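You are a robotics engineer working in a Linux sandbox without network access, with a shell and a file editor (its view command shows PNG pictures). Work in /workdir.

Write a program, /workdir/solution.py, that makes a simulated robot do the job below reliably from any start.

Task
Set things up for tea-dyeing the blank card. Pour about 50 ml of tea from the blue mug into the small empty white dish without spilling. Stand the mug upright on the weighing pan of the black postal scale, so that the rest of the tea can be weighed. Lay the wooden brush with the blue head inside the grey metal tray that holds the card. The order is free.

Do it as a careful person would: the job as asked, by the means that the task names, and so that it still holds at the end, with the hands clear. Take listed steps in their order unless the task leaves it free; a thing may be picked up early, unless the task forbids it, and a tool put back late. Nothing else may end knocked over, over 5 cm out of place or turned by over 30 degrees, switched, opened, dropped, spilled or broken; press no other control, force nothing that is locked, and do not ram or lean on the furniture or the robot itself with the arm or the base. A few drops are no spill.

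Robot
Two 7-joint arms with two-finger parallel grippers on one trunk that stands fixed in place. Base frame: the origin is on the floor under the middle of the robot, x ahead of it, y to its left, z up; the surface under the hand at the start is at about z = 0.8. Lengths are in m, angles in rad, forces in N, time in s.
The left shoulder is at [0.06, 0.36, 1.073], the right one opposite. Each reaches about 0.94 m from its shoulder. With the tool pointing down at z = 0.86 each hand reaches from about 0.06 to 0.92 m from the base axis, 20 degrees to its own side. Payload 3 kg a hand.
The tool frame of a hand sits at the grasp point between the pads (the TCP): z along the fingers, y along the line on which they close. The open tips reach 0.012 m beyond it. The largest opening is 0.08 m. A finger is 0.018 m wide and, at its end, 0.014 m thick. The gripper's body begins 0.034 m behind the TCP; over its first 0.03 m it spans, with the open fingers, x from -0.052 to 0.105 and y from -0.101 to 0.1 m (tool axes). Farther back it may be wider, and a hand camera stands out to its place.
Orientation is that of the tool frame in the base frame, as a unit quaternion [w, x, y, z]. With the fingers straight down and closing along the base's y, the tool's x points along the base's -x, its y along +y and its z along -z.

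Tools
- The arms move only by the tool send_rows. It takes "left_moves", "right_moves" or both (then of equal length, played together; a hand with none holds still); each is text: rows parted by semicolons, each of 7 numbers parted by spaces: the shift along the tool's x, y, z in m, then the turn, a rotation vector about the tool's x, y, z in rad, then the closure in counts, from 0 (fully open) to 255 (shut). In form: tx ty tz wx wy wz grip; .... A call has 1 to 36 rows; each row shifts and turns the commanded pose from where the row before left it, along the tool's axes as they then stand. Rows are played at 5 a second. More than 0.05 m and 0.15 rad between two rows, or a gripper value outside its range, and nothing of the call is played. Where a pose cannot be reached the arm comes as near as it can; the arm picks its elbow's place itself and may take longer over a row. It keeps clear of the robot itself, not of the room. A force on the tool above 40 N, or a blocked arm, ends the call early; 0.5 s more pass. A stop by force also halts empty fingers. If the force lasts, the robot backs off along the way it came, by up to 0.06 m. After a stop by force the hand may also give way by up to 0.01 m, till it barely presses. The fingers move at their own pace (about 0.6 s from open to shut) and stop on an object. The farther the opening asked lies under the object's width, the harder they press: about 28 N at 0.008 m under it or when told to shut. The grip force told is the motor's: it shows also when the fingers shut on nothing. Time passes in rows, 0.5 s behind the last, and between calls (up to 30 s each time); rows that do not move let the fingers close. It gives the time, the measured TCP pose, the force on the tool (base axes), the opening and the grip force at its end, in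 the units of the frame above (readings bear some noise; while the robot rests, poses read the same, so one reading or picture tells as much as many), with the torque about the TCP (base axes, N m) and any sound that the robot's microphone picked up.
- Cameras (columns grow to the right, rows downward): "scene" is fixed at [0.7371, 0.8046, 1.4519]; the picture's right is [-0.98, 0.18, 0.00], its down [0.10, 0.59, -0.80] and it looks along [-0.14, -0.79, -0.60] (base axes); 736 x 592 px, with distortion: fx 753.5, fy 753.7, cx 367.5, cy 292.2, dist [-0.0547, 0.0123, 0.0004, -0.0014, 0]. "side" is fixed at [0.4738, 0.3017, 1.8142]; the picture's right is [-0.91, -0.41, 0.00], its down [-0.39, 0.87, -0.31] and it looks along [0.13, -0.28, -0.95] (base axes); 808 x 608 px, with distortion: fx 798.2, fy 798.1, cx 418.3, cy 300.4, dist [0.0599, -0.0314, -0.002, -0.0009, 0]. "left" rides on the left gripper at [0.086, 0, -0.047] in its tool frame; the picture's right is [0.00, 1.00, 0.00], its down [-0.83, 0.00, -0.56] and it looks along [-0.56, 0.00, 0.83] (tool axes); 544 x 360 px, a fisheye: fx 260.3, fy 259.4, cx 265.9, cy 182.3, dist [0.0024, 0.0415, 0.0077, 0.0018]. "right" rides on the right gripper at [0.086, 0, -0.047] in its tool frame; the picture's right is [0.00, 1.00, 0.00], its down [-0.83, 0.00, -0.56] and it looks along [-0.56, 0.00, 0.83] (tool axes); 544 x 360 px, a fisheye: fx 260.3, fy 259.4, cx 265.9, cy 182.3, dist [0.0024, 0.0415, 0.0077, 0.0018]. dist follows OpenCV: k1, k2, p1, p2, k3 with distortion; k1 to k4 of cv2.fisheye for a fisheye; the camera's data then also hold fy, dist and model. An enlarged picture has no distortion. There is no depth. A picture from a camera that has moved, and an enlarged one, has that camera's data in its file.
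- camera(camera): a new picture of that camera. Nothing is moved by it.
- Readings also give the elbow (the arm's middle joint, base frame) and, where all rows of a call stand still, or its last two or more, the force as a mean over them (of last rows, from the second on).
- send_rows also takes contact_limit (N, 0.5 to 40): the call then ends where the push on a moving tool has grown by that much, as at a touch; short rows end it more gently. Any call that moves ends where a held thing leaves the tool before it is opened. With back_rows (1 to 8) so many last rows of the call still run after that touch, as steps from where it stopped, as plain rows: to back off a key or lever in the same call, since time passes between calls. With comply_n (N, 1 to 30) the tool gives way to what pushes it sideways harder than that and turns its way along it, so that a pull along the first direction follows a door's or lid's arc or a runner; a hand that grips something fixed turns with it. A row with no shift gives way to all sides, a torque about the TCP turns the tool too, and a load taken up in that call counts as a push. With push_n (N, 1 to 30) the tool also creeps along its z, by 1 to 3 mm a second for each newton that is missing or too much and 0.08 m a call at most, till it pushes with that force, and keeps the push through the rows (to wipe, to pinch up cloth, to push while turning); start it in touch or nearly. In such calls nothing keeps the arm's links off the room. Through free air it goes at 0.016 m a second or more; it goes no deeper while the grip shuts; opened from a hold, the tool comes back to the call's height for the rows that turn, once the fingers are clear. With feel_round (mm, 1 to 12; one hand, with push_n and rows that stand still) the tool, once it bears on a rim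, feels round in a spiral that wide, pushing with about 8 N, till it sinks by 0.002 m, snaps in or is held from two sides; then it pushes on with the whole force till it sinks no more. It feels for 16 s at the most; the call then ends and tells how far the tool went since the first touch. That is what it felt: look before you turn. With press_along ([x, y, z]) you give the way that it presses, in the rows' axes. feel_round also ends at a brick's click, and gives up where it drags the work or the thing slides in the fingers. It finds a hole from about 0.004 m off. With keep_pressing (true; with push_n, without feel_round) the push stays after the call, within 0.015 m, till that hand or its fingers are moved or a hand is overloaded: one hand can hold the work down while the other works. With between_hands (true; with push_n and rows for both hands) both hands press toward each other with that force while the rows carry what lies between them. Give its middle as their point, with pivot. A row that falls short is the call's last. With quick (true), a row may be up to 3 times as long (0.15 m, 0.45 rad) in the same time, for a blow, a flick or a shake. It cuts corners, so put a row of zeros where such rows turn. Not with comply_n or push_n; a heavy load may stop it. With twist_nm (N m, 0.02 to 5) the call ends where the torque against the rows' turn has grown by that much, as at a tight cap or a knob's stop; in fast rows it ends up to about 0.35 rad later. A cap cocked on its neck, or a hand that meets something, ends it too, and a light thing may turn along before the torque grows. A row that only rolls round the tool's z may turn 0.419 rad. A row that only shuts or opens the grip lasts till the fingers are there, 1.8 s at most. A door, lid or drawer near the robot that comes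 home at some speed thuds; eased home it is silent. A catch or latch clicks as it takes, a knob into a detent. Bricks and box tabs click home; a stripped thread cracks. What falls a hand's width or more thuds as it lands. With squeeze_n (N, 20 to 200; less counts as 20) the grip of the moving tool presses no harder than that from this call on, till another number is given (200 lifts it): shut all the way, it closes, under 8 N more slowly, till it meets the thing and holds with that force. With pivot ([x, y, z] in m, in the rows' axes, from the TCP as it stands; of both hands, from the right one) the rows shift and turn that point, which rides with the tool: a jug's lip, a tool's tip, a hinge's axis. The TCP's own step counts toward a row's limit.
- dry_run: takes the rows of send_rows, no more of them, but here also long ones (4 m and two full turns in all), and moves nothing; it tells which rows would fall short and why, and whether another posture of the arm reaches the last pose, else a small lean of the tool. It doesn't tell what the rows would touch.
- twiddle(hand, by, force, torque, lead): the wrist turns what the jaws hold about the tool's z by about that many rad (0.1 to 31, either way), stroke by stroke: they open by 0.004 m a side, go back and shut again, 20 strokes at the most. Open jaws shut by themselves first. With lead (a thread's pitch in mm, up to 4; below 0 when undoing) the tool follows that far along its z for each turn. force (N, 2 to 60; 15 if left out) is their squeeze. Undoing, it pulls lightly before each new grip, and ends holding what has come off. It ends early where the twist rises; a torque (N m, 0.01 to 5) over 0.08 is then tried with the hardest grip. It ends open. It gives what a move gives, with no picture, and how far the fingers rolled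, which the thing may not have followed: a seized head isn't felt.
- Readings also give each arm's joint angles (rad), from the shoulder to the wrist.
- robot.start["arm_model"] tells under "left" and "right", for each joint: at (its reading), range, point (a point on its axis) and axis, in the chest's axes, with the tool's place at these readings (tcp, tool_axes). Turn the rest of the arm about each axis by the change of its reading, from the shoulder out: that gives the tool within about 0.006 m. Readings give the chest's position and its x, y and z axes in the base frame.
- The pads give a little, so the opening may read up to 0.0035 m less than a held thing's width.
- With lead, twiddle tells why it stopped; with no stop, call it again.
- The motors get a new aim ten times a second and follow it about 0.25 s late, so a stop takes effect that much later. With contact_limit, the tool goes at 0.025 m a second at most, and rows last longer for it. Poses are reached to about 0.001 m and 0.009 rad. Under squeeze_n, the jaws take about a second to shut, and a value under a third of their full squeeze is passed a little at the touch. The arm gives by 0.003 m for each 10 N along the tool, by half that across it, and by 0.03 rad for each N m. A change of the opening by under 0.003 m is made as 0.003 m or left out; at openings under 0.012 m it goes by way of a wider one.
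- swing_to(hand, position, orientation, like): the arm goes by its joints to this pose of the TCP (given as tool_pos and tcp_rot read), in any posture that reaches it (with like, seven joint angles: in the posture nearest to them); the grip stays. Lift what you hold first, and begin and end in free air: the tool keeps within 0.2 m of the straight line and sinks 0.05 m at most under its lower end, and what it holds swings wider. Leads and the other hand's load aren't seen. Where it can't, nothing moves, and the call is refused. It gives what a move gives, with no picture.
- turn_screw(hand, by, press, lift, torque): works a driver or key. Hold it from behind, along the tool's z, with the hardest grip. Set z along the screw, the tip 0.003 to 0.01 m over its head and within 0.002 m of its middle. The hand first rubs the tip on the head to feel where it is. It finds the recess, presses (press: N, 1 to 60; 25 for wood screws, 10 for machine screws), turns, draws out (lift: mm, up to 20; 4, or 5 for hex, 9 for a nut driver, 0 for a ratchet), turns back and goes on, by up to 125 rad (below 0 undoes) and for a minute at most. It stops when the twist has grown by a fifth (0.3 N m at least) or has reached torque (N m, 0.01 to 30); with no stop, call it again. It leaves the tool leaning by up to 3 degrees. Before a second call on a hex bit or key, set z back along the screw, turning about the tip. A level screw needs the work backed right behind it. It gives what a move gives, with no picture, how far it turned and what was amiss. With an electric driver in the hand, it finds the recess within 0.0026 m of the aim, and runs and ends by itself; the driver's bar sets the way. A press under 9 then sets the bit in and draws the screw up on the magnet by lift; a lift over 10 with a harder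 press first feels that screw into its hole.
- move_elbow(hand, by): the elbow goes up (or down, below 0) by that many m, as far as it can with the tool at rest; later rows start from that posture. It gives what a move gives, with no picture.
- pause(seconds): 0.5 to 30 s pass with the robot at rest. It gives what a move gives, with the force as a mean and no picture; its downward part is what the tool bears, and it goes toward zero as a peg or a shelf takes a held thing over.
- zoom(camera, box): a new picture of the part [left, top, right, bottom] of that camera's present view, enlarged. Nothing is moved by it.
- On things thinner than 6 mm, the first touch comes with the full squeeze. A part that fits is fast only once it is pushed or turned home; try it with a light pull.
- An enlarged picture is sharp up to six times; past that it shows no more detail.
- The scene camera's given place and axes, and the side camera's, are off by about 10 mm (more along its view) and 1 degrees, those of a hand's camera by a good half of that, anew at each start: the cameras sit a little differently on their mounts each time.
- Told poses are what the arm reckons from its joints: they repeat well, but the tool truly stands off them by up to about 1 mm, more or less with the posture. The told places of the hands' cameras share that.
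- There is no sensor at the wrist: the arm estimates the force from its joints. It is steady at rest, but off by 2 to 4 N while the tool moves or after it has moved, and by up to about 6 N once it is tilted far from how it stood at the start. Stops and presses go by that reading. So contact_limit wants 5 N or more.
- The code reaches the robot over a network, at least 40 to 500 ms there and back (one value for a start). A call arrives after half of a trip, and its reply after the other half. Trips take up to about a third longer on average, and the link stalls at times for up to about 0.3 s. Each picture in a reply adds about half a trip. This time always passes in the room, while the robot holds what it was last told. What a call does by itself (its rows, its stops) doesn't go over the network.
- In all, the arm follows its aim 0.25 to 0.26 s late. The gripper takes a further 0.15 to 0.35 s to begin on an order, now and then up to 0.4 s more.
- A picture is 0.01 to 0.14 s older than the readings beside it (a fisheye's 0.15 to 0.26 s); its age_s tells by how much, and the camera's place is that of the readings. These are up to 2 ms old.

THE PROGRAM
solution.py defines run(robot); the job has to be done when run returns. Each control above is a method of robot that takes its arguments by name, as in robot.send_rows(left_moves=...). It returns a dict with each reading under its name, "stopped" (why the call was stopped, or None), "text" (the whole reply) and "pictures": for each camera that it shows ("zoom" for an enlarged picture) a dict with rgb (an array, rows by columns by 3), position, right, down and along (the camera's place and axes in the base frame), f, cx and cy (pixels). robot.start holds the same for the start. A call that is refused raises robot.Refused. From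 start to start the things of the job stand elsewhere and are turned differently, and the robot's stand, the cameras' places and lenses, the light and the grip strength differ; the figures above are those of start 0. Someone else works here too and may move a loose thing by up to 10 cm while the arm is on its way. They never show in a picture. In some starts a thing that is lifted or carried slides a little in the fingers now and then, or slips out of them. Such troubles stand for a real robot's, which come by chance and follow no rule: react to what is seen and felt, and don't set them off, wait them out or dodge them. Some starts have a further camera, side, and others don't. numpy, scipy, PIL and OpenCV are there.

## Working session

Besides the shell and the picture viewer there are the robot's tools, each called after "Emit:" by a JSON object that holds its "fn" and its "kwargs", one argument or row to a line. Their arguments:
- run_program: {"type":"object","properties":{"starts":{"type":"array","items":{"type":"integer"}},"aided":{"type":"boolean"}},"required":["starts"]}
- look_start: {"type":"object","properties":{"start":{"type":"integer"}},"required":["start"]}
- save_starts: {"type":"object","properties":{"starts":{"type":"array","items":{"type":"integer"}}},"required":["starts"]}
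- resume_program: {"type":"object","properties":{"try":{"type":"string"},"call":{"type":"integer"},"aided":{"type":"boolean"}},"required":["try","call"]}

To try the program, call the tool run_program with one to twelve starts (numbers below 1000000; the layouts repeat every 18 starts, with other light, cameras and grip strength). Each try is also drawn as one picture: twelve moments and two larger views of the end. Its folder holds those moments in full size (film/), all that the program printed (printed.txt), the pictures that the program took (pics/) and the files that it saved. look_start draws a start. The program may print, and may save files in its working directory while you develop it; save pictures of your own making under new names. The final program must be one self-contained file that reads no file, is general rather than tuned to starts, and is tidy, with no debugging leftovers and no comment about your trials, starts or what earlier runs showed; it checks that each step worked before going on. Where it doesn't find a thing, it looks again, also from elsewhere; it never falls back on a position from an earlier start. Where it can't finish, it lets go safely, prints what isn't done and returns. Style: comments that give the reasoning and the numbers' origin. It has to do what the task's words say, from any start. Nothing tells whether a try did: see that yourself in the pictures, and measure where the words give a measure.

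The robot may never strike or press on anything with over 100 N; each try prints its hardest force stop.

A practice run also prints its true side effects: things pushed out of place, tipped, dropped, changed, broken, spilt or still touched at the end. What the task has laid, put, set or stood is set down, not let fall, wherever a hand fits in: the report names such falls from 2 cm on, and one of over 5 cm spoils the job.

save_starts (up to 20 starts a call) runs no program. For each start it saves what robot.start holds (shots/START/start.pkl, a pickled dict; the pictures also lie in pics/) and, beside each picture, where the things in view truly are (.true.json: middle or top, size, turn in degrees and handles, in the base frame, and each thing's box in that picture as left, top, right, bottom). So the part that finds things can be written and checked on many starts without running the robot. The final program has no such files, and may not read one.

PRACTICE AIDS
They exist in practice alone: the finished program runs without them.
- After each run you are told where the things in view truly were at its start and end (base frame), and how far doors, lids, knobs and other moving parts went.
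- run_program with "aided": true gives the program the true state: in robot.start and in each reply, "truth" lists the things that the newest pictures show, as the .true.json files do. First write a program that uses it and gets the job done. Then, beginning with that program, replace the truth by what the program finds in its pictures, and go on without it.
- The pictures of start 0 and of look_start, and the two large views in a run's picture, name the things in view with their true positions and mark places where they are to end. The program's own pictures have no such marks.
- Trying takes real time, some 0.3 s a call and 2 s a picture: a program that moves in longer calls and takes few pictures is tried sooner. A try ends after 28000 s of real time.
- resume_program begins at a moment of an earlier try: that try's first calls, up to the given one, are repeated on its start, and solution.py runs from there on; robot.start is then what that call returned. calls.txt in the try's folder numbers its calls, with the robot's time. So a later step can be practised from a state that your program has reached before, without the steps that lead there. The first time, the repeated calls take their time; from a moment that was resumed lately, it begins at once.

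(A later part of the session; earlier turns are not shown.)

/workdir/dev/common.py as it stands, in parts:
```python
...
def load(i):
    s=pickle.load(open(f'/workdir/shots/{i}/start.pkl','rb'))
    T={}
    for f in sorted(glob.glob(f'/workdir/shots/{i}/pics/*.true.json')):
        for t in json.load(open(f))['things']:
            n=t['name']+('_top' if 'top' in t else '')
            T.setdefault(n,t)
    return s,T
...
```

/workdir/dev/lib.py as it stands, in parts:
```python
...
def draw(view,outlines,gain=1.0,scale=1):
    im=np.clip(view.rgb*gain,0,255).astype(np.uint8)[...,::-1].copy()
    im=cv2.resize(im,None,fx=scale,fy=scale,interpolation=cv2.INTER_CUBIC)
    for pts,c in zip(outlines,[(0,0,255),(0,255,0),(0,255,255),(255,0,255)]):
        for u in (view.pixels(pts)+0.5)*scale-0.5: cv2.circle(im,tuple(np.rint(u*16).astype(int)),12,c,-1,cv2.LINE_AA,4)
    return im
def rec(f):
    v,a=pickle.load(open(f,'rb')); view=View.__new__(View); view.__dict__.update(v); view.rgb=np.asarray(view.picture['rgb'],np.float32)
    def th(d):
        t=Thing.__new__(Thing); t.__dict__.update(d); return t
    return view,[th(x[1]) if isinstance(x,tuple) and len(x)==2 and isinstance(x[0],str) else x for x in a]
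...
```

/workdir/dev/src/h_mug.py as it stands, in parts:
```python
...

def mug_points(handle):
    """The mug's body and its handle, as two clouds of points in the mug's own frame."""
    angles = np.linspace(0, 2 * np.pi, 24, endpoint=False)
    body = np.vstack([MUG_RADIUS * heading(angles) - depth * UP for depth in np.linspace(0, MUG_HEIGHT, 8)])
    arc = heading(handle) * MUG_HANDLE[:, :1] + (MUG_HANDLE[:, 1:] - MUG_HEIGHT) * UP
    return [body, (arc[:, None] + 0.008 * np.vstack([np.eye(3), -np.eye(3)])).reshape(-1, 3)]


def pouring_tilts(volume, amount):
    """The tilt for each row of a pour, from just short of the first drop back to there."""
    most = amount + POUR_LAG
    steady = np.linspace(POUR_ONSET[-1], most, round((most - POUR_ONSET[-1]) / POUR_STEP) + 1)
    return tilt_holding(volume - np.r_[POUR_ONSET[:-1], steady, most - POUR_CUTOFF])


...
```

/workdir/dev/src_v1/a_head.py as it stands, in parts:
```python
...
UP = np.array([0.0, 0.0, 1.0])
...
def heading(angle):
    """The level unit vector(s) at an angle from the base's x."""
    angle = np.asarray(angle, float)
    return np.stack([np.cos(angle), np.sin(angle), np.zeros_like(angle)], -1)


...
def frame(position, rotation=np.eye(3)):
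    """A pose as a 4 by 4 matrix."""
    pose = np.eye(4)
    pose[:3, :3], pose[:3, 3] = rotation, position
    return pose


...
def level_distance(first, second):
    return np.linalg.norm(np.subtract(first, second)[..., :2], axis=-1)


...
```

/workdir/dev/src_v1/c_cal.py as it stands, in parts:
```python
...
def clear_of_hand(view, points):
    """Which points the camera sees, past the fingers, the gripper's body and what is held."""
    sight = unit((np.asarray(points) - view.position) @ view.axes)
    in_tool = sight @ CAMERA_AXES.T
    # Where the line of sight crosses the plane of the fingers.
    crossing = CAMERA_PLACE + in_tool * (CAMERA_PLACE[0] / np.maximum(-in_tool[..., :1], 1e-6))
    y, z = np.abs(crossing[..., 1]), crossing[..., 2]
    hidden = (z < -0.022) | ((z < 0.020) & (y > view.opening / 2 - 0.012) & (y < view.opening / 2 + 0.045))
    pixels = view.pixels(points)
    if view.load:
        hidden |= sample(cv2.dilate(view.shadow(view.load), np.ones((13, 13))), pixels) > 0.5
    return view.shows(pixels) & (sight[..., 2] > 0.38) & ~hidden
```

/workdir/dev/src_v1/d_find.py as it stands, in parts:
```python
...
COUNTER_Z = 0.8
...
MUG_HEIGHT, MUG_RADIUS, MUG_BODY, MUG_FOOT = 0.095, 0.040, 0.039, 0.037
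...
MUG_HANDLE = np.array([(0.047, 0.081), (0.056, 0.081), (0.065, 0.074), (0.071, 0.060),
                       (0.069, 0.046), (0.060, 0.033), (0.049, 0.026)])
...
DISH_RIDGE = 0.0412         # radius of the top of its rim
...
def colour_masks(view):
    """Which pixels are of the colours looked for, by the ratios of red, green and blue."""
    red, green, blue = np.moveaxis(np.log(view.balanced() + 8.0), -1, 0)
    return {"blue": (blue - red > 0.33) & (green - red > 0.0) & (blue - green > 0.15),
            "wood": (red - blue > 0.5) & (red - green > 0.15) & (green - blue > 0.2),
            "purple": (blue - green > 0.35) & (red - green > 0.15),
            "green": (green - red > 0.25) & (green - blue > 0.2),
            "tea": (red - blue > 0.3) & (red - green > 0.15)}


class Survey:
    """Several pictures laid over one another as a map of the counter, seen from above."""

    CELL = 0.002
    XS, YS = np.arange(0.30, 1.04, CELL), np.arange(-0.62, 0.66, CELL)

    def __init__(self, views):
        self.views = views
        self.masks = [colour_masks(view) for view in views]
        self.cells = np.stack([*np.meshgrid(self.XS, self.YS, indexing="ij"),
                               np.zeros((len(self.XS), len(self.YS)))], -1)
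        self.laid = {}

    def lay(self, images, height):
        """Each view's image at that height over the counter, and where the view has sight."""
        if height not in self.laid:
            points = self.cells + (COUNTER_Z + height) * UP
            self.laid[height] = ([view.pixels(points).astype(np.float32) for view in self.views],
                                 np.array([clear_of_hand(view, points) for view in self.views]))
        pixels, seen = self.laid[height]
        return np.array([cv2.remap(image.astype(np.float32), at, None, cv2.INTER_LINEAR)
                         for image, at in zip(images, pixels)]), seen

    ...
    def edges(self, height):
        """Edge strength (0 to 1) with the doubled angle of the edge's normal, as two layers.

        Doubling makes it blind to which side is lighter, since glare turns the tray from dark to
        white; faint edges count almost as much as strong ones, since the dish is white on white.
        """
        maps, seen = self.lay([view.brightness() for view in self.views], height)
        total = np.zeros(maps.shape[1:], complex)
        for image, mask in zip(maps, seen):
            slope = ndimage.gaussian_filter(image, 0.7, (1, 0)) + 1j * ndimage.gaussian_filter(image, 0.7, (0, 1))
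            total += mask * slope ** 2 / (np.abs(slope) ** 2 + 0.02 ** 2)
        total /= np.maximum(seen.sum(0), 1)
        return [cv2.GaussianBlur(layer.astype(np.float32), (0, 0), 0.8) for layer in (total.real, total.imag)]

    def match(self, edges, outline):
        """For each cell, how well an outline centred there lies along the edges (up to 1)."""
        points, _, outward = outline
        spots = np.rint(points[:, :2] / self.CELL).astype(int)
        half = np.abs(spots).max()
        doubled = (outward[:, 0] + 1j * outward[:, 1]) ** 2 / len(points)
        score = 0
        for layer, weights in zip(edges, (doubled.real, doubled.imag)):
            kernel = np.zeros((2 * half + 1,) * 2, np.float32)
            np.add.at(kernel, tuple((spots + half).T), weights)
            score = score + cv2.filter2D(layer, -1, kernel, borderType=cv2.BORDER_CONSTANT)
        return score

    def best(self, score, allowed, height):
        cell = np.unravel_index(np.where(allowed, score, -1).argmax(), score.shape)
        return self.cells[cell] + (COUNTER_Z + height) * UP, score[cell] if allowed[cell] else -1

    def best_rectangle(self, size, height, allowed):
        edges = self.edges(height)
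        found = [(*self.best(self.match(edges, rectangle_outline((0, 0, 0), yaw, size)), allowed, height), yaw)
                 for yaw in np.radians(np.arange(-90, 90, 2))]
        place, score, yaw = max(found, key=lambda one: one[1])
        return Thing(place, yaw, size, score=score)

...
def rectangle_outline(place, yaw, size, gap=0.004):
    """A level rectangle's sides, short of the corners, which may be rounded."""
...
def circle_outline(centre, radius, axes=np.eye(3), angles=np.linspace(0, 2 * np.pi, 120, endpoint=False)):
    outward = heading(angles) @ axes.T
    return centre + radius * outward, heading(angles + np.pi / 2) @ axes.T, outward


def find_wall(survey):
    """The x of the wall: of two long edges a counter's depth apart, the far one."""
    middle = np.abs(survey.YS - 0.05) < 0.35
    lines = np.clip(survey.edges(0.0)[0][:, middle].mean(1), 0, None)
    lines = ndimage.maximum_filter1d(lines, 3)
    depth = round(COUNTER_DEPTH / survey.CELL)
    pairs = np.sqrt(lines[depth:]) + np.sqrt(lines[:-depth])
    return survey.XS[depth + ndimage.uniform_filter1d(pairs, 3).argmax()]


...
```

```bash
cd /workdir/runs; grep -v mugfit 023_start1806/log.txt | cut -c1-110 | head -70; echo; grep -v mugfit 023_start38/log.txt | cut -c1-110 | head -90
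```

```text
dish [0.5271 0.0194 0.83  ] 120 0.57
dish [0.7018 0.5586 0.83  ] 120 0.55
dish [0.5918 0.407  0.83  ] 120 0.52
wall 0.892 scale (0.558 0.156 0) tray (0.556 -0.164 -90) dish None mug (0.834 -0.005 -160) brush (0.761 -0.217
dish [0.5268 0.0194 0.83  ] 120 0.61
wall 0.892 scale (0.558 0.156 0) tray (0.556 -0.164 -90) dish (0.527 0.019 0) mug (0.834 -0.005 -160) brush (0
pinch right 0.86 [0.821 0.031 0.879] [ 0.37  0.13 -0.92]
again mug (array([ 0.8361, -0.0017,  0.895 ]), -160, 0.74)
rim [ 0.8311 -0.0017  0.896 ] 0.99
level 0.0395 0.063
volume 181.0 poured 0.0
pinch right 0.5 [0.818 0.034 0.879] [ 0.37  0.13 -0.92]
pinched 0.0058
  held 40.9 [-37.2  -2.2 -16.7] [-4.3  0.1] 0.0058
leg 44.4 0.39 [0.724 0.056 0.895] 0.0058
  held 44.4 [-37.2  -2.9 -16.6] [-3.1 -0. ] 0.0058
leg 47.6 0.292 [0.631 0.076 0.91 ] 0.0058
  held 47.6 [-37.   -2.7 -16.4] [-2.3  0. ] 0.0058
leg 50.8 0.259 [0.589 0.151 0.911] 0.0054
  held 50.8 [-37.2  -2.8 -15. ] [-1.7  3.8] 0.0054
leg 53.9 0.167 [0.523 0.104 0.925] 0.0054
  held 53.9 [-36.7  -2.5 -15.2] [-0.9  1.7] 0.0054
leg 57.1 0.108 [0.443 0.119 0.923] 0.0054
  held 57.1 [-36.7  -1.9 -15.1] [0.3 1. ] 0.0054
dish [0.5304 0.0172 0.83  ] 35 0.69
detour [0.015 0.025 0.025 0.021]
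dish [0.5316 0.0196 0.83  ] 120 0.71
again dish (array([0.5316, 0.0196, 0.83  ]), 0, 0.66)
leg 68.7 0.229 [ 0.526 -0.001  0.925] 0.0051
  held 68.7 [-36.5  -1.3 -13.3] [-1.4  6.6] 0.0051
leg 72.0 0.194 [0.536 0.09  0.927] 0.0051
  held 72.0 [-36.7  -2.7 -12.9] [-0.9  2.9] 0.0051
leg 74.8 0.124 [0.504 0.139 0.927] 0.0051
  held 74.8 [-36.5  -0.9 -13.3] [-0.2  2.1] 0.0051
leg 77.8 0.077 [0.45  0.119 0.925] 0.0051
  held 77.8 [-36.6  -1.1 -13.1] [0. 0.] 0.0051
dish [0.5293 0.0171 0.83  ] 37 0.65
detour [0.015 0.025 0.025 0.02 ]
dish [0.5322 0.0196 0.83  ] 120 0.72
again dish (array([0.5322, 0.0196, 0.83  ]), 0, 0.71)
leg 89.4 0.232 [0.529 0.    0.928] 0.0051
  held 89.4 [-36.6  -1.1 -13. ] [-1.4  5.4] 0.0051
leg 92.7 0.195 [0.537 0.091 0.927] 0.0051
  held 92.7 [-36.6  -2.4 -12.2] [-1.   2.4] 0.0051
leg 95.4 0.124 [0.504 0.14  0.927] 0.0051
  held 95.4 [-36.4  -1.7 -12.9] [-0.5  1.2] 0.0051
leg 98.4 0.078 [0.45  0.118 0.924] 0.0051
  held 98.4 [-36.2  -1.3 -13.2] [0.2 0.4] 0.0051
dish [0.5338 0.0107 0.83  ] 40 0.57
detour [0.014 0.025 0.025 0.02 ]
dish [0.5316 0.0194 0.83  ] 120 0.69
again dish (array([0.5316, 0.0194, 0.83  ]), 0, 0.68)
leg 110.2 0.187 [ 0.601 -0.04   0.912] 0.0048
leg 112.6 0.093 [0.636 0.045 0.904] 0.0048
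stopped right 116.5 stopped in row 16 (right hand): the force on the tool changed by as much as was asked; the
set [0.6518 0.0132 0.8991] [-2.0, -0.6, -0.6] 0.0048
again mug (array([0.6606, 0.015 , 0.895 ]), -156, 0.54)
rim [0.6569 0.0138 0.8959] 0.99
level 0.0395 0.082
volume 181.0 poured 0.0
pinch right 0.13 [0.654 0.052 0.879] [ 0.1   0.01 -1.  ]
pinched 0.0054
  held 132.3 [-37.6  -1.1 -15.6] [-1.7 -1.2] 0.0051
leg 135.8 0.264 [0.6   0.11  0.917] 0.0045
  held 135.8 [-37.3  -1.7   3.4] [-0.6 -0.6] 0.0045
leg 139.3 0.108 [0.7   0.07  0.921] 0.0045
stopped right 143.4 stopped in row 18 (right hand): the force on the tool changed by as much as was asked; the
set [0.7116 0.0345 0.8958] [-0.1, -0.9, -2.7] 0.0045
again mug (array([0.7164, 0.0314, 0.895 ]), -144, 0.59)
rim [0.7127 0.0355 0.8957] 1.0

dish [0.6283 0.005  0.83  ] 120 0.82
wall 0.880 scale (0.596 0.166 0) tray (0.540 -0.186 82) dish (0.628 0.005 0) mug (0.820 0.069 -4) brush (0.797
pinch left 0.67 [0.813 0.031 0.879] [ 0.24 -0.04 -0.97]
again mug (array([0.8234, 0.0771, 0.895 ]), -72, 0.62)
rim [0.8182 0.0756 0.8956] 0.88
level 0.04 0.067
volume 179.2 poured 0.0
pinch left 0.61 [0.799 0.043 0.879] [ 0.3  -0.17 -0.94]
pinched 0.0062
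  held 35.8 [-36.5   2.7 -16.8] [-2.1  0.9] 0.0062
leg 40.3 0.31 [ 0.749 -0.045  0.896] 0.0061
  held 40.3 [-36.5   3.4   0.2] [0.3 0.1] 0.0061
leg 43.3 0.001 [ 0.748 -0.047  0.906] 0.0061
stopped left 45.8 stopped in row 8 (left hand): the force on the tool changed by as much as was asked; the com
set [ 0.769  -0.0162  0.8979] [-0.5, -1.0, -3.4] 0.006
again mug None
again mug (array([ 0.772 , -0.0217,  0.895 ]), -68, 0.66)
rim [ 0.7679 -0.0183  0.8962] 0.82
level 0.04 0.087
volume 179.2 poured 0.0
pinch left 0.29 [ 0.746 -0.05   0.879] [ 0.08 -0.06 -1.  ]
pinched 0.0059
  held 69.9 [-36.7   1.7 -16. ] [-2.2  0.9] 0.0059
leg 74.4 0.216 [ 0.663 -0.114  0.906] 0.0053
  held 74.4 [-37.1   2.4 -13. ] [-1.9  0.3] 0.0053
leg 77.8 0.117 [ 0.608 -0.131  0.909] 0.0053
  held 77.8 [-37.5   2.5 -13.8] [-1.1  0.2] 0.0053
leg 81.1 0.064 [ 0.557 -0.103  0.924] 0.0053
  held 81.1 [-37.3   3.1 -13.6] [-0.3 -0. ] 0.0053
dish [0.629  0.0029 0.83  ] 76 0.86
  held 86.5 [-36.6   2.5 -13.3] [-38.3  -0.4] 0.0053
pour 86.5 [42.9 62. ]
leg 100.9 0.245 [ 0.573 -0.026  0.926] 0.0053
  held 100.9 [-37.    2.5 -13.2] [-0.1 -0.1] 0.0053
leg 104.6 0.163 [0.586 0.053 0.924] 0.0046
  held 104.6 [-36.8   1.  -13. ] [-0.5 -1.8] 0.0046
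leg 108.4 0.082 [0.601 0.132 0.913] 0.0046
  held 108.4 [-36.6   0.9 -13.2] [ 0.3 -0. ] 0.0046
detour [0.019 0.025 0.025 0.02 ]
again scale (array([0.596, 0.17 , 0.818]), 0, 0.69)
leg 127.2 0.142 [0.562 0.189 0.915] 0.0046
  held 127.2 [-36.5   1.2 -13.4] [-1.5 -0.7] 0.0046
leg 130.7 0.071 [0.6   0.136 0.913] 0.0046
  held 130.7 [-36.3   1.3 -13.6] [ 0.1 -0.3] 0.0046
detour [0.02  0.025 0.025 0.021]
again scale (array([0.596, 0.168, 0.818]), 0, 0.7)
leg 148.4 0.147 [0.561 0.19  0.914] 0.0046
  held 148.4 [-36.7   1.1 -13. ] [-1.4 -0.6] 0.0046
leg 151.9 0.074 [0.601 0.134 0.913] 0.0046
  held 151.9 [-36.8   1.3 -13.5] [-0. -0.] 0.0046
stopped left 156.2 stopped in row 12 (left hand): the force on the tool changed by as much as was asked; the c
set [0.6148 0.1671 0.9138] [-2.4, 0.3, -3.1] 0.0046
again mug (array([0.6159, 0.1659, 0.913 ]), -44, 0.77)
rim [0.6156 0.1675 0.9134] 0.85
level 0.0545 0.054
volume 125.6 poured 53.6
grasp right 2.04 [ 0.777 -0.141  0.815] yaw -63 pitch 0.4 0.045
again brush (array([ 0.7999, -0.2047,  0.808 ]), -74, 1.87)
grasp right 1.94 [ 0.807 -0.229  0.815] yaw -29 pitch 0.3 0.068
stopped right 188.7 stopped in row 5 (right hand): the force on the tool changed by as much as was asked; the 
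grasp right 1.92 [ 0.807 -0.229  0.815] yaw -29 pitch 0.3 0.068
detour [0.015 0.017 0.019 0.023]
again brush (array([ 0.7999, -0.2058,  0.808 ]), -74, 1.86)
grasp right 1.94 [ 0.807 -0.23   0.815] yaw -29 pitch 0.3 0.068
stopped right 210.9 stopped in row 5 (right hand): the force on the tool changed by as much as was asked; the 
grasp right 1.92 [ 0.807 -0.23   0.815] yaw -29 pitch 0.3 0.068
detour [0.016 0.018 0.019 0.024]
again brush (array([ 0.7997, -0.2047,  0.808 ]), -73, 1.87)
grasp right 1.87 [ 0.78  -0.138  0.815] yaw -63 pitch 0.4 0.045
stopped right 235.3 stopped in row 8 (right hand): the force on the tool changed by as much as was asked; the 
touch [-0.0001 -0.0002 -0.0005] [0.2, -2.2, 1.1]
shut 0.0164
leg 243.3 0.593 [ 0.718 -0.214  0.828] 0.0163
leg 245.8 0.474 [ 0.674 -0.22   0.829] 0.0163
leg 248.4 0.379 [ 0.631 -0.227  0.842] 0.0163
leg 251.0 0.284 [ 0.589 -0.233  0.842] 0.0163
leg 253.6 0.19 [ 0.545 -0.239  0.843] 0.0163
leg 256.4 0.095 [ 0.502 -0.245  0.842] 0.0163
there [ 0.0039 -0.0025 -0.0611] 39 72 0.26 0.54
detour [0.018 0.025 0.025 0.02 ]
again tray (array([ 0.538, -0.186,  0.814]), 82, 0.86)
leg 274.9 0.258 [ 0.372 -0.2    0.853] 0.0163
leg 277.8 0.258 [ 0.427 -0.17   0.842] 0.0163
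leg 280.4 0.188 [ 0.494 -0.178  0.842] 0.0163
leg 282.9 0.091 [ 0.499 -0.245  0.842] 0.0163
there [ 0.0051 -0.0026 -0.0678] 39 72 0.26 0.53
detour [0.018 0.025 0.025 0.02 ]
again tray (array([ 0.536, -0.186,  0.814]), 82, 0.87)
leg 303.5 0.259 [ 0.424 -0.17   0.842] 0.0163
leg 306.0 0.189 [ 0.491 -0.177  0.842] 0.0163
```

```bash
cd /workdir/dev; cat > t1.py <<'E'
from lib import *
import builtins
ims=[]
def add(R,name,k):
    fs=[f for f in sorted(glob.glob('/workdir/runs/'+R+'/rec*%s.pkl'%name),key=lambda f:int(re.findall(r'rec(\d+)',f)[0]))]
    L=[rec(f) for f in fs]; L=[x for x in L if x[0].fisheye]
    v,a=L[k]
    if name=='fit_dish': pts=circle_outline(a[0].place,DISH_RIDGE)[0][::3]
    else: pts=rectangle_outline(a[0].place,a[0].yaw,a[0].size)[0][::2]
    c=clear_of_hand(v,pts)
    ims.append(draw(v,[pts[~c],pts[c]])[::-1,::-1])
add('023_start1806','fit_dish',0); add('023_start38','fit_dish',0); add('023_start38','still_there',0); add('023_start38','still_there',3)
cv2.imwrite('m.png',np.vstack([np.hstack(ims[:2]),np.hstack(ims[2:])]))
E
python3 t1.py; rm -f log.txt
```

```text
(no output)
```

View /workdir/dev/m.png

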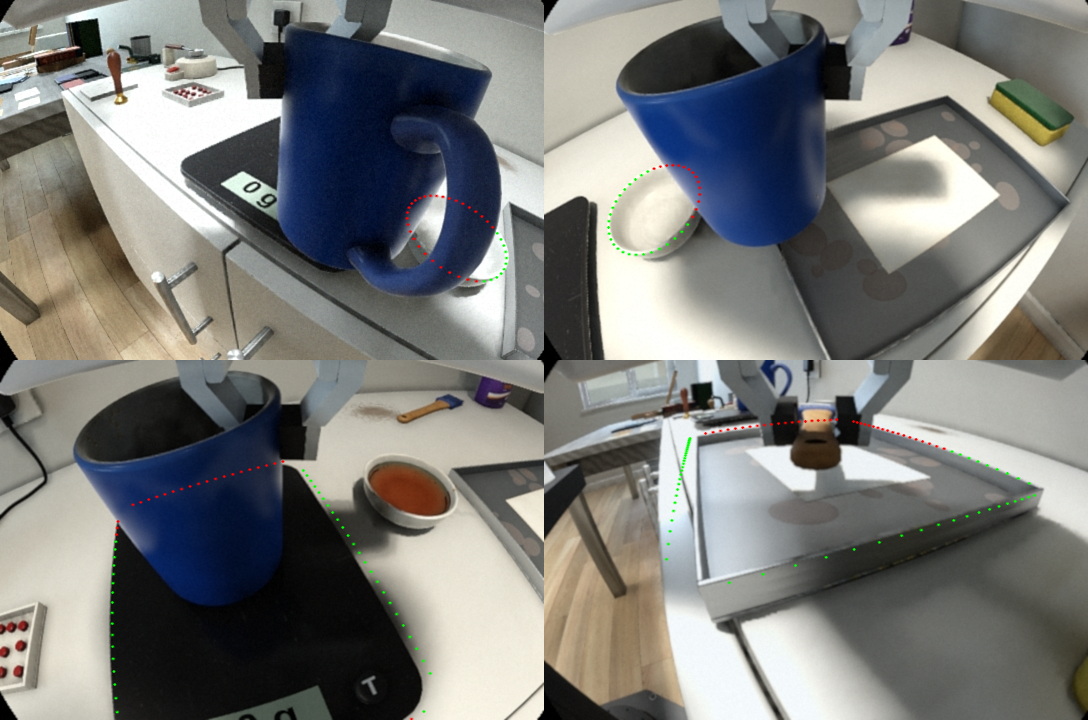

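```bash
cd /workdir/dev; python3 - <<'E'
p='src/d_find.py'; s=open(p).read()
old=s[s.index('class Survey:'):s.index('    def lay(self')]
new='''class Survey:
    """Pictures laid over one another as a map of the counter, or of its part `around` a thing."""

    CELL = 0.002

    def __init__(self, views, around=None, reach=0.28):
        low, high = ((0.30, -0.62), (1.04, 0.66)) if around is None else (around.place - reach, around.place + reach)
        self.xs, self.ys = (np.arange(low[k], high[k], self.CELL) for k in (0, 1))
        self.cells = np.stack(np.meshgrid(self.xs, self.ys, [0.0], indexing="ij"), -1)[:, :, 0]
        self.views = views
        self.masks = [colour_masks(view) for view in views]
        self.laid = {}

'''
s=s.replace(old,new)
s=s.replace('''        """Edge strength (0 to 1) with the doubled angle of the edge's normal, as two layers.
''','''        """Edge strength (0 to 1) with the doubled angle of its normal as two layers; sight as a third.
''')
s=s.replace('''        return [cv2.GaussianBlur(layer.astype(np.float32), (0, 0), 0.8) for layer in (total.real, total.imag)]
''','''        return [cv2.GaussianBlur(layer.astype(np.float32), (0, 0), 0.8) for layer in (total.real, total.imag, seen.any(0))]
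''')
old=s[s.index('    def match(self'):s.index('    def best(self')]
new='''    def match(self, edges, outline):
        """For each cell, how well an outline centred there lies along the edges (up to 1).

        What is out of sight doesn't count against it, as long as two fifths of it are seen.
        """
        points, outward = outline[0], outline[2]
        spots = np.rint(points[:, :2] / self.CELL).astype(int)
        half = np.abs(spots).max()
        doubled = (outward[:, 0] + 1j * outward[:, 1]) ** 2
        sums = []
        for layer, weights in zip(edges, (doubled.real, doubled.imag, 1.0)):
            kernel = np.zeros((2 * half + 1,) * 2, np.float32)
            np.add.at(kernel, tuple((spots + half).T), weights / len(points))
            sums.append(cv2.filter2D(layer, -1, kernel, borderType=cv2.BORDER_CONSTANT))
        return (sums[0] + sums[1]) / np.maximum(sums[2], 0.4)

'''
s=s.replace(old,new)
s=s.replace('''    def best_rectangle(self, size, height, allowed):
        edges = self.edges(height)
        found = [(*self.best(self.match(edges, rectangle_outline((0, 0, 0), yaw, size)), allowed, height), yaw)
                 for yaw in np.radians(np.arange(-90, 90, 2))]''','''    def best_rectangle(self, size, height, allowed, yaws=np.radians(np.arange(-90, 90, 2))):
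        edges = self.edges(height)
        found = [(*self.best(self.match(edges, rectangle_outline((0, 0, 0), yaw, size)), allowed, height), yaw)
                 for yaw in yaws]''')
s=s.replace("survey.YS","survey.ys").replace("survey.XS","survey.xs")
s=s.replace(''',
            "tea": (red - blue > 0.3) & (red - green > 0.15)}''','}')
open(p,'w').write(s)
p='src/c_cal.py'; s=open(p).read()
s=s.replace("np.ones((13, 13))","np.ones((9, 9))")
open(p,'w').write(s)
p='src/h_mug.py'; s=open(p).read()
old=s[s.index('def mug_points'):s.index('def pouring_tilts')]
new='''def mug_points(handle):
    """The mug's body and the pieces of its handle, as clouds of points in the mug's own frame."""
    angles = np.linspace(0, 2 * np.pi, 24, endpoint=False)
    body = np.vstack([MUG_RADIUS * heading(angles) - depth * UP for depth in np.linspace(0, MUG_HEIGHT, 5)])
    arc = heading(handle) * MUG_HANDLE[:, :1] + (MUG_HANDLE[:, 1:] - MUG_HEIGHT) * UP
    knots = arc[:, None] + 0.009 * np.vstack([np.eye(3), -np.eye(3)])
    return [body, *np.concatenate([knots[:-1], knots[1:]], 1)]


'''
s=s.replace(old,new)
open(p,'w').write(s)
E
cat > t4.py <<'E'
from lib import *
import builtins,time
P=builtins.print
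def L(R,name):
    fs=sorted(glob.glob('/workdir/runs/'+R+'/rec*%s.pkl'%name),key=lambda f:int(re.findall(r'rec(\d+)',f)[0]))
    return [x for x in map(rec,fs) if x[0].fisheye]
ims=[]
for R,name in [('023_start1806','fit_dish'),('023_start38','fit_dish'),('023_start38','still_there'),('023_start1806','still_there')]:
  for v,a in L(R,name)[:7]:
    th=a[0]
    if len(v.load)==2:
        k=v.load[1].reshape(-1,6,3); v.load=[v.load[0],*np.concatenate([k[:-1],k[1:]],1)]
    t=time.time()
    S=Survey([v],th,0.26); h=round(th.place[2]-COUNTER_Z,3)
    E=S.edges(h)
    if name=='fit_dish': sc=S.match(E,circle_outline(np.zeros(3),DISH_RIDGE))
    else: sc=np.max([S.match(E,rectangle_outline((0,0,0),th.yaw+y,th.size)) for y in np.radians([-4,-2,0,2,4])],0)
    d=level_distance(S.cells,th.place)
    p,s=S.best(sc,d<0.016,h); p2,s2=S.best(sc,(d>0.035)&(d<0.12),h)
    m=ndimage.maximum_filter(sc,15)[(d>0.04)&(d<0.11)]
    P(R,name,th.size,np.round((p-th.place)[:2]*1000),round(s,2),'| else',np.round((p2-th.place)[:2]*1000),round(s2,2),np.round(np.percentile(m,[50,90]),2),round(time.time()-t,2))
E
python3 t4.py; rm -f log.txt
```

```text
023_start1806 fit_dish [0. 0.] [ 4. -2.] 0.47 | else [-58.  86.] 0.57 [0.19 0.44] 0.09
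023_start1806 fit_dish [0. 0.] [ 2. -2.] 0.47 | else [ 24. -80.] 0.51 [0.16 0.42] 0.08
023_start1806 fit_dish [0. 0.] [ 0. -4.] 0.38 | else [-62.  86.] 0.48 [0.21 0.41] 0.08
023_start1806 fit_dish [0. 0.] [  0. -16.] 0.26 | else [-60.  38.] 0.51 [0.17 0.36] 0.08
023_start1806 fit_dish [0. 0.] [  6. -14.] 0.37 | else [ 74. -14.] 0.59 [0.21 0.48] 0.08
023_start1806 fit_dish [0. 0.] [  6. -14.] 0.43 | else [ 72. -16.] 0.61 [0.2  0.48] 0.08
023_start1806 fit_dish [0. 0.] [ 10. -12.] 0.57 | else [ 34. -10.] 0.78 [0.18 0.42] 0.08
023_start38 fit_dish [0. 0.] [ 2. -2.] 0.66 | else [18. 94.] 0.55 [0.11 0.34] 0.08
023_start38 still_there [0.22 0.17] [-4.  4.] 0.89 | else [38.  4.] 0.81 [0.16 0.61] 0.13
023_start38 still_there [0.22 0.17] [-4.  0.] 0.89 | else [-50.   0.] 0.8 [0.16 0.62] 0.13
023_start38 still_there [0.22 0.17] [-4.  2.] 0.9 | else [38.  2.] 0.82 [0.15 0.61] 0.13
023_start38 still_there [0.24 0.18] [6. 2.] 0.63 | else [-16. 118.] 0.53 [0.25 0.49] 0.13
023_start38 still_there [0.24 0.18] [8. 2.] 0.65 | else [-10. -56.] 0.53 [0.25 0.48] 0.13
023_start38 still_there [0.24 0.18] [10.  2.] 0.65 | else [  0. -54.] 0.51 [0.24 0.48] 0.13
023_start1806 still_there [0.24 0.18] [4. 4.] 0.78 | else [  4. -36.] 0.73 [0.26 0.54] 0.12
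```

```bash
cd /workdir; ls dev dev/src dev/src_v1; wc -l dev/src/*
```

```text
dev:
base0.py
build.sh
cal1.py
common.py
disp.py
e1.py
e2.py
e3.py
e4.py
e5.py
e6.py
e7.py
exp
g1.py
hand.png
lib.py
m.png
m2.png
mont.py
montr.py
scene0.png
scene1.png
scene2.png
sim1.py
src
src_v1
t1.py
t2.py
t3.py
t4.py
t_find.py
top.png
x.sh

dev/src:
a_head.py
b_view.py
c_cal.py
d_find.py
e_close.py
f_arm.py
g_room.py
h_mug.py
i_brush.py
j_run.py
z_dev.py

dev/src_v1:
a_head.py
b_view.py
c_cal.py
d_find.py
e_close.py
f_arm.py
g_room.py
h_mug.py
i_brush.py
j_run.py
z_dev.py
   57 dev/src/a_head.py
  113 dev/src/b_view.py
   62 dev/src/c_cal.py
  286 dev/src/d_find.py
  139 dev/src/e_close.py
  145 dev/src/f_arm.py
  216 dev/src/g_room.py
  313 dev/src/h_mug.py
  175 dev/src/i_brush.py
   12 dev/src/j_run.py
   34 dev/src/z_dev.py
 1552 total
```

```bash
cd /workdir/dev; cat src/a_head.py src/b_view.py src/c_cal.py
```

```text
"""Set things up for tea-dyeing: pour 50 ml of tea, weigh the mug, lay the brush in the tray."""
import itertools

import cv2
import numpy as np
from scipy import ndimage
from scipy.optimize import brentq, least_squares
from scipy.spatial.transform import Rotation

UP = np.array([0.0, 0.0, 1.0])


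def turn(rotvec):
    return Rotation.from_rotvec(rotvec).as_matrix()


def heading(angle):
    """The level unit vector(s) at an angle from the base's x."""
    angle = np.asarray(angle, float)
    return np.stack([np.cos(angle), np.sin(angle), np.zeros_like(angle)], -1)


def wrap(angle):
    return (angle + np.pi) % (2 * np.pi) - np.pi


def unit(vectors):
    return vectors / np.maximum(np.linalg.norm(vectors, axis=-1, keepdims=True), 1e-12)


def frame(position, rotation=np.eye(3)):
    """A pose as a 4 by 4 matrix."""
    pose = np.eye(4)
    pose[:3, :3], pose[:3, 3] = rotation, position
    return pose


def placed(pose, points):
    return np.asarray(points) @ pose[:3, :3].T + pose[:3, 3]


def raised(pose, height):
    return frame(height * UP) @ pose


def bearing(vector):
    return np.arctan2(vector[1], vector[0])


def level_distance(first, second):
    return np.linalg.norm(np.subtract(first, second)[..., :2], axis=-1)


class Trouble(Exception):
    """A step that can't be finished."""


# ------------------------------------------------------------------ pictures

class View:
    """A hand camera's picture. `mount` is the camera's shift and turn off its told place,
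    `opening` that of the fingers, and `load` lists clouds of points that block the sight."""

    def __init__(self, picture, mount=np.zeros(6), opening=0.08, load=()):
        self.picture, self.opening, self.load = picture, opening, load
        self.rgb = np.asarray(picture["rgb"], np.float32)
        axes = np.array([picture["right"], picture["down"], picture["along"]], float).T
        axes = Rotation.from_matrix(axes).as_matrix()
        self.position = np.array(picture["position"], float) + axes @ mount[:3]
        self.axes = axes @ turn(mount[3:])
        self.focal = np.array([picture["f"], picture.get("fy", picture["f"])], float)
        self.centre = np.array([picture["cx"], picture["cy"]], float)
        self.fisheye = picture.get("model") == "fisheye"

    def pixels(self, points):
        local = (np.asarray(points, float) - self.position) @ self.axes
        if self.fisheye:
            across = np.hypot(local[..., 0], local[..., 1]) + 1e-12
            angle = np.arctan2(across, local[..., 2])
            bent = angle * np.polyval([*self.picture["dist"][3::-1], 1.0], angle ** 2)
            flat = local[..., :2] * (bent / across)[..., None]
        else:
            flat = local[..., :2] / np.maximum(local[..., 2:], 1e-4)
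        return flat * self.focal + self.centre

    def shows(self, pixels, margin=2):
        rows, columns = self.rgb.shape[:2]
        return ((pixels >= margin) & (pixels <= np.array([columns, rows]) - 1 - margin)).all(-1)

    def shadow(self, clouds):
        """An image that is 1 where the convex hulls of these clouds of points cover it."""
        covered = np.zeros(self.rgb.shape[:2], np.float32)
        for points in clouds:
            corners = np.clip(np.rint(self.pixels(points)), -5000, 5000).astype(np.int32)
            cv2.fillConvexPoly(covered, cv2.convexHull(corners), 1.0)
        return covered

    def brightness(self):
        """Log brightness: a step in it means the same in shade and in full light."""
        return np.log(self.rgb.mean(-1) + 12.0)

    def balanced(self):
        """The picture with the light's colour cast taken out."""
        rgb = cv2.GaussianBlur(self.rgb, (0, 0), 0.6)
        logs = np.log(rgb + 8.0)
        level = logs.mean(-1)
        # The room is white and grey for the most part; burnt-out pixels no longer show the cast.
        plain = (level > np.percentile(level, 40)) & (self.rgb.max(-1) < 250) & (np.ptp(logs, axis=-1) < 0.4)
        cast = np.median((logs - level[..., None])[plain], 0) if plain.any() else 0.0
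        return np.exp(logs - cast) - 8.0

    def blueness(self):
        rgb = self.balanced()
        return rgb[..., 2] - rgb[..., 0]


def sample(image, pixels):
    """The image's values at an array of pixel places (of any shape)."""
    at = [pixels[..., 1], pixels[..., 0]]
    if image.ndim == 2:
        return ndimage.map_coordinates(image, at, order=1, mode="nearest")
    return np.stack([sample(image[..., k], pixels) for k in range(image.shape[2])], -1)


def outline_in_picture(view, outline):
    """An outline is (points, tangents, outward). Gives its pixels and outward unit normals."""
    points, tangents, outward = outline
    pixels = view.pixels(points)
    along = unit(view.pixels(points + 1e-4 * tangents) - pixels)
    normals = np.stack([along[..., 1], -along[..., 0]], -1)
    side = ((view.pixels(points + 1e-4 * outward) - pixels) * normals).sum(-1)
    return pixels, normals * np.where(side < 0, -1.0, 1.0)[..., None]


def fit_outline(view, image, model, start, spread, reaches, floor, polarity=1):
    """Fit model(parameters) -> outline to the edges of an image.

    Each round looks `reach` pixels to either side of every outline point for the steepest step
    (rising outward with polarity 1, of either sign with 0) and solves for the parameters, which
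    are held near `start` within `spread`. Gives them, and for each point whether it lies on a
    step of at least `floor` a pixel.
    """
    start, spread = np.array(start, float), np.array(spread, float)
    found = start.copy()
    for reach in reaches:
        pixels, normals = outline_in_picture(view, model(found))
        offsets = np.arange(-reach - 1, reach + 1.01, 0.5)
        profile = sample(image, pixels[:, None] + offsets[:, None] * normals[:, None])
        slope = np.gradient(profile, 0.5, axis=1)
        slope = np.abs(slope) if polarity == 0 else polarity * slope
        slope = ndimage.gaussian_filter1d(slope, 1.0, axis=1, mode="nearest")
        best = slope[:, 1:-1].argmax(1) + 1
        before, peak, after = (slope[np.arange(len(best)), best + k] for k in (-1, 0, 1))
        fraction = np.clip(0.5 * (after - before) / np.maximum(2 * peak - before - after, 1e-9), -1, 1)
        edges = pixels + (offsets[best] + 0.5 * fraction)[:, None] * normals
        usable = (peak > floor) & view.shows(edges)

        def misfit(scaled):
            return ((view.pixels(model(start + scaled * spread)[0]) - edges) * normals).sum(-1)

        def residuals(scaled, width=max(0.5, reach / 4)):
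            # Cauchy weighting of the edges alone: stray edges count little, the prior in full.
            off = misfit(scaled)[usable]
            return np.r_[np.sign(off) * 2 * width * np.sqrt(np.log1p((off / width) ** 2)), scaled]

        scaled = least_squares(residuals, (found - start) / spread, max_nfev=15).x
        found = start + scaled * spread
    return found, usable & (np.abs(misfit(scaled)) < max(1.0, reaches[-1] / 2))


# ------------------------------------------------------------------ the hand's own camera

# The camera's told axes (columns: right, down, along) and place in the tool frame.
CAMERA_AXES = np.array([[0.0, -0.8269, -0.5624], [1.0, 0.0, 0.0], [0.0, -0.5624, 0.8269]])
CAMERA_PLACE = np.array([0.0857, 0.0, -0.0478])
# The black pad of a fully open finger, as a box in the tool frame (measured in its pictures).
PAD_X, PAD_INNER, PAD_OUTER, PAD_TOP, PAD_END = 0.0092, 0.0401, 0.0485, -0.005, 0.009


def pad_outline():
    """The edges of both pads that the camera sees against something lighter."""
    x, inner, outer, top, end = PAD_X, PAD_INNER, PAD_OUTER, PAD_TOP, PAD_END
    edges = [((x, outer, top + 0.002), (x, outer, end - 0.002), (0, 1, 0)),
             ((x, inner + 0.001, end), (x, outer - 0.0015, end), (0, 0, 1)),
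             ((-x, inner + 0.001, top), (-x, outer - 0.002, top), (0, 0, -1)),
             ((-x, inner, top + 0.001), (-x, inner, top + 0.005), (0, -1, 0)),
             ((0.003 - x, outer, top), (x - 0.003, outer, top), (0, 1, 0))]
    rows = [np.array([point, unit(np.subtract(last, first)), outward]) * (1, side, 1)
            for side in (1, -1) for first, last, outward in edges
            for point in np.linspace(first, last, 6)]
    return tuple(np.stack(rows, 1))


def measure_mount(picture):
    """How the camera sits off its told place, from where it sees the open fingers' pads.

    The told place is off by up to 15 mm. Tied to the pads, whatever lies near the fingers is
    measured to about a millimetre. Gives the mount and the share of the pads' edges found.
    """
    view = View({**picture, "position": np.zeros(3), "right": (1, 0, 0), "down": (0, 1, 0),
                 "along": (0, 0, 1)})
    points, tangents, outward = pad_outline()

    def model(mount):
        axes = CAMERA_AXES @ turn(mount[3:])
        return (points - CAMERA_PLACE - CAMERA_AXES @ mount[:3]) @ axes, tangents @ axes, outward @ axes

    image = cv2.GaussianBlur(view.brightness(), (0, 0), 0.7)
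    across, along = np.arange(-0.012, 0.0121, 0.001), np.arange(-0.020, 0.0201, 0.002)
    shifts = np.stack(np.meshgrid(across, across, along), -1).reshape(-1, 3)
    normals = outline_in_picture(view, model(np.zeros(6)))[1]
    pixels = view.pixels(model(np.zeros(6))[0] - shifts[:, None])
    step = sample(image, pixels + 2.5 * normals) - sample(image, pixels - 2.5 * normals)
    start = np.r_[shifts[np.clip(step, -0.5, 0.7).mean(1).argmax()], np.zeros(3)]
    mount, on_edge = fit_outline(view, image, model, start, [0.005] * 6, (4, 2, 2), 0.05)
    return mount, on_edge.mean()


def clear_of_hand(view, points):
    """Which points the camera sees, past the fingers, the gripper's body and what is held."""
    sight = unit((np.asarray(points) - view.position) @ view.axes)
    in_tool = sight @ CAMERA_AXES.T
    # Where the line of sight crosses the plane of the fingers.
    crossing = CAMERA_PLACE + in_tool * (CAMERA_PLACE[0] / np.maximum(-in_tool[..., :1], 1e-6))
    y, z = np.abs(crossing[..., 1]), crossing[..., 2]
    hidden = (z < -0.022) | ((z < 0.020) & (y > view.opening / 2 - 0.012) & (y < view.opening / 2 + 0.045))
    pixels = view.pixels(points)
    if view.load:
        hidden |= sample(cv2.dilate(view.shadow(view.load), np.ones((9, 9))), pixels) > 0.5
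    return view.shows(pixels) & (sight[..., 2] > 0.38) & ~hidden
```

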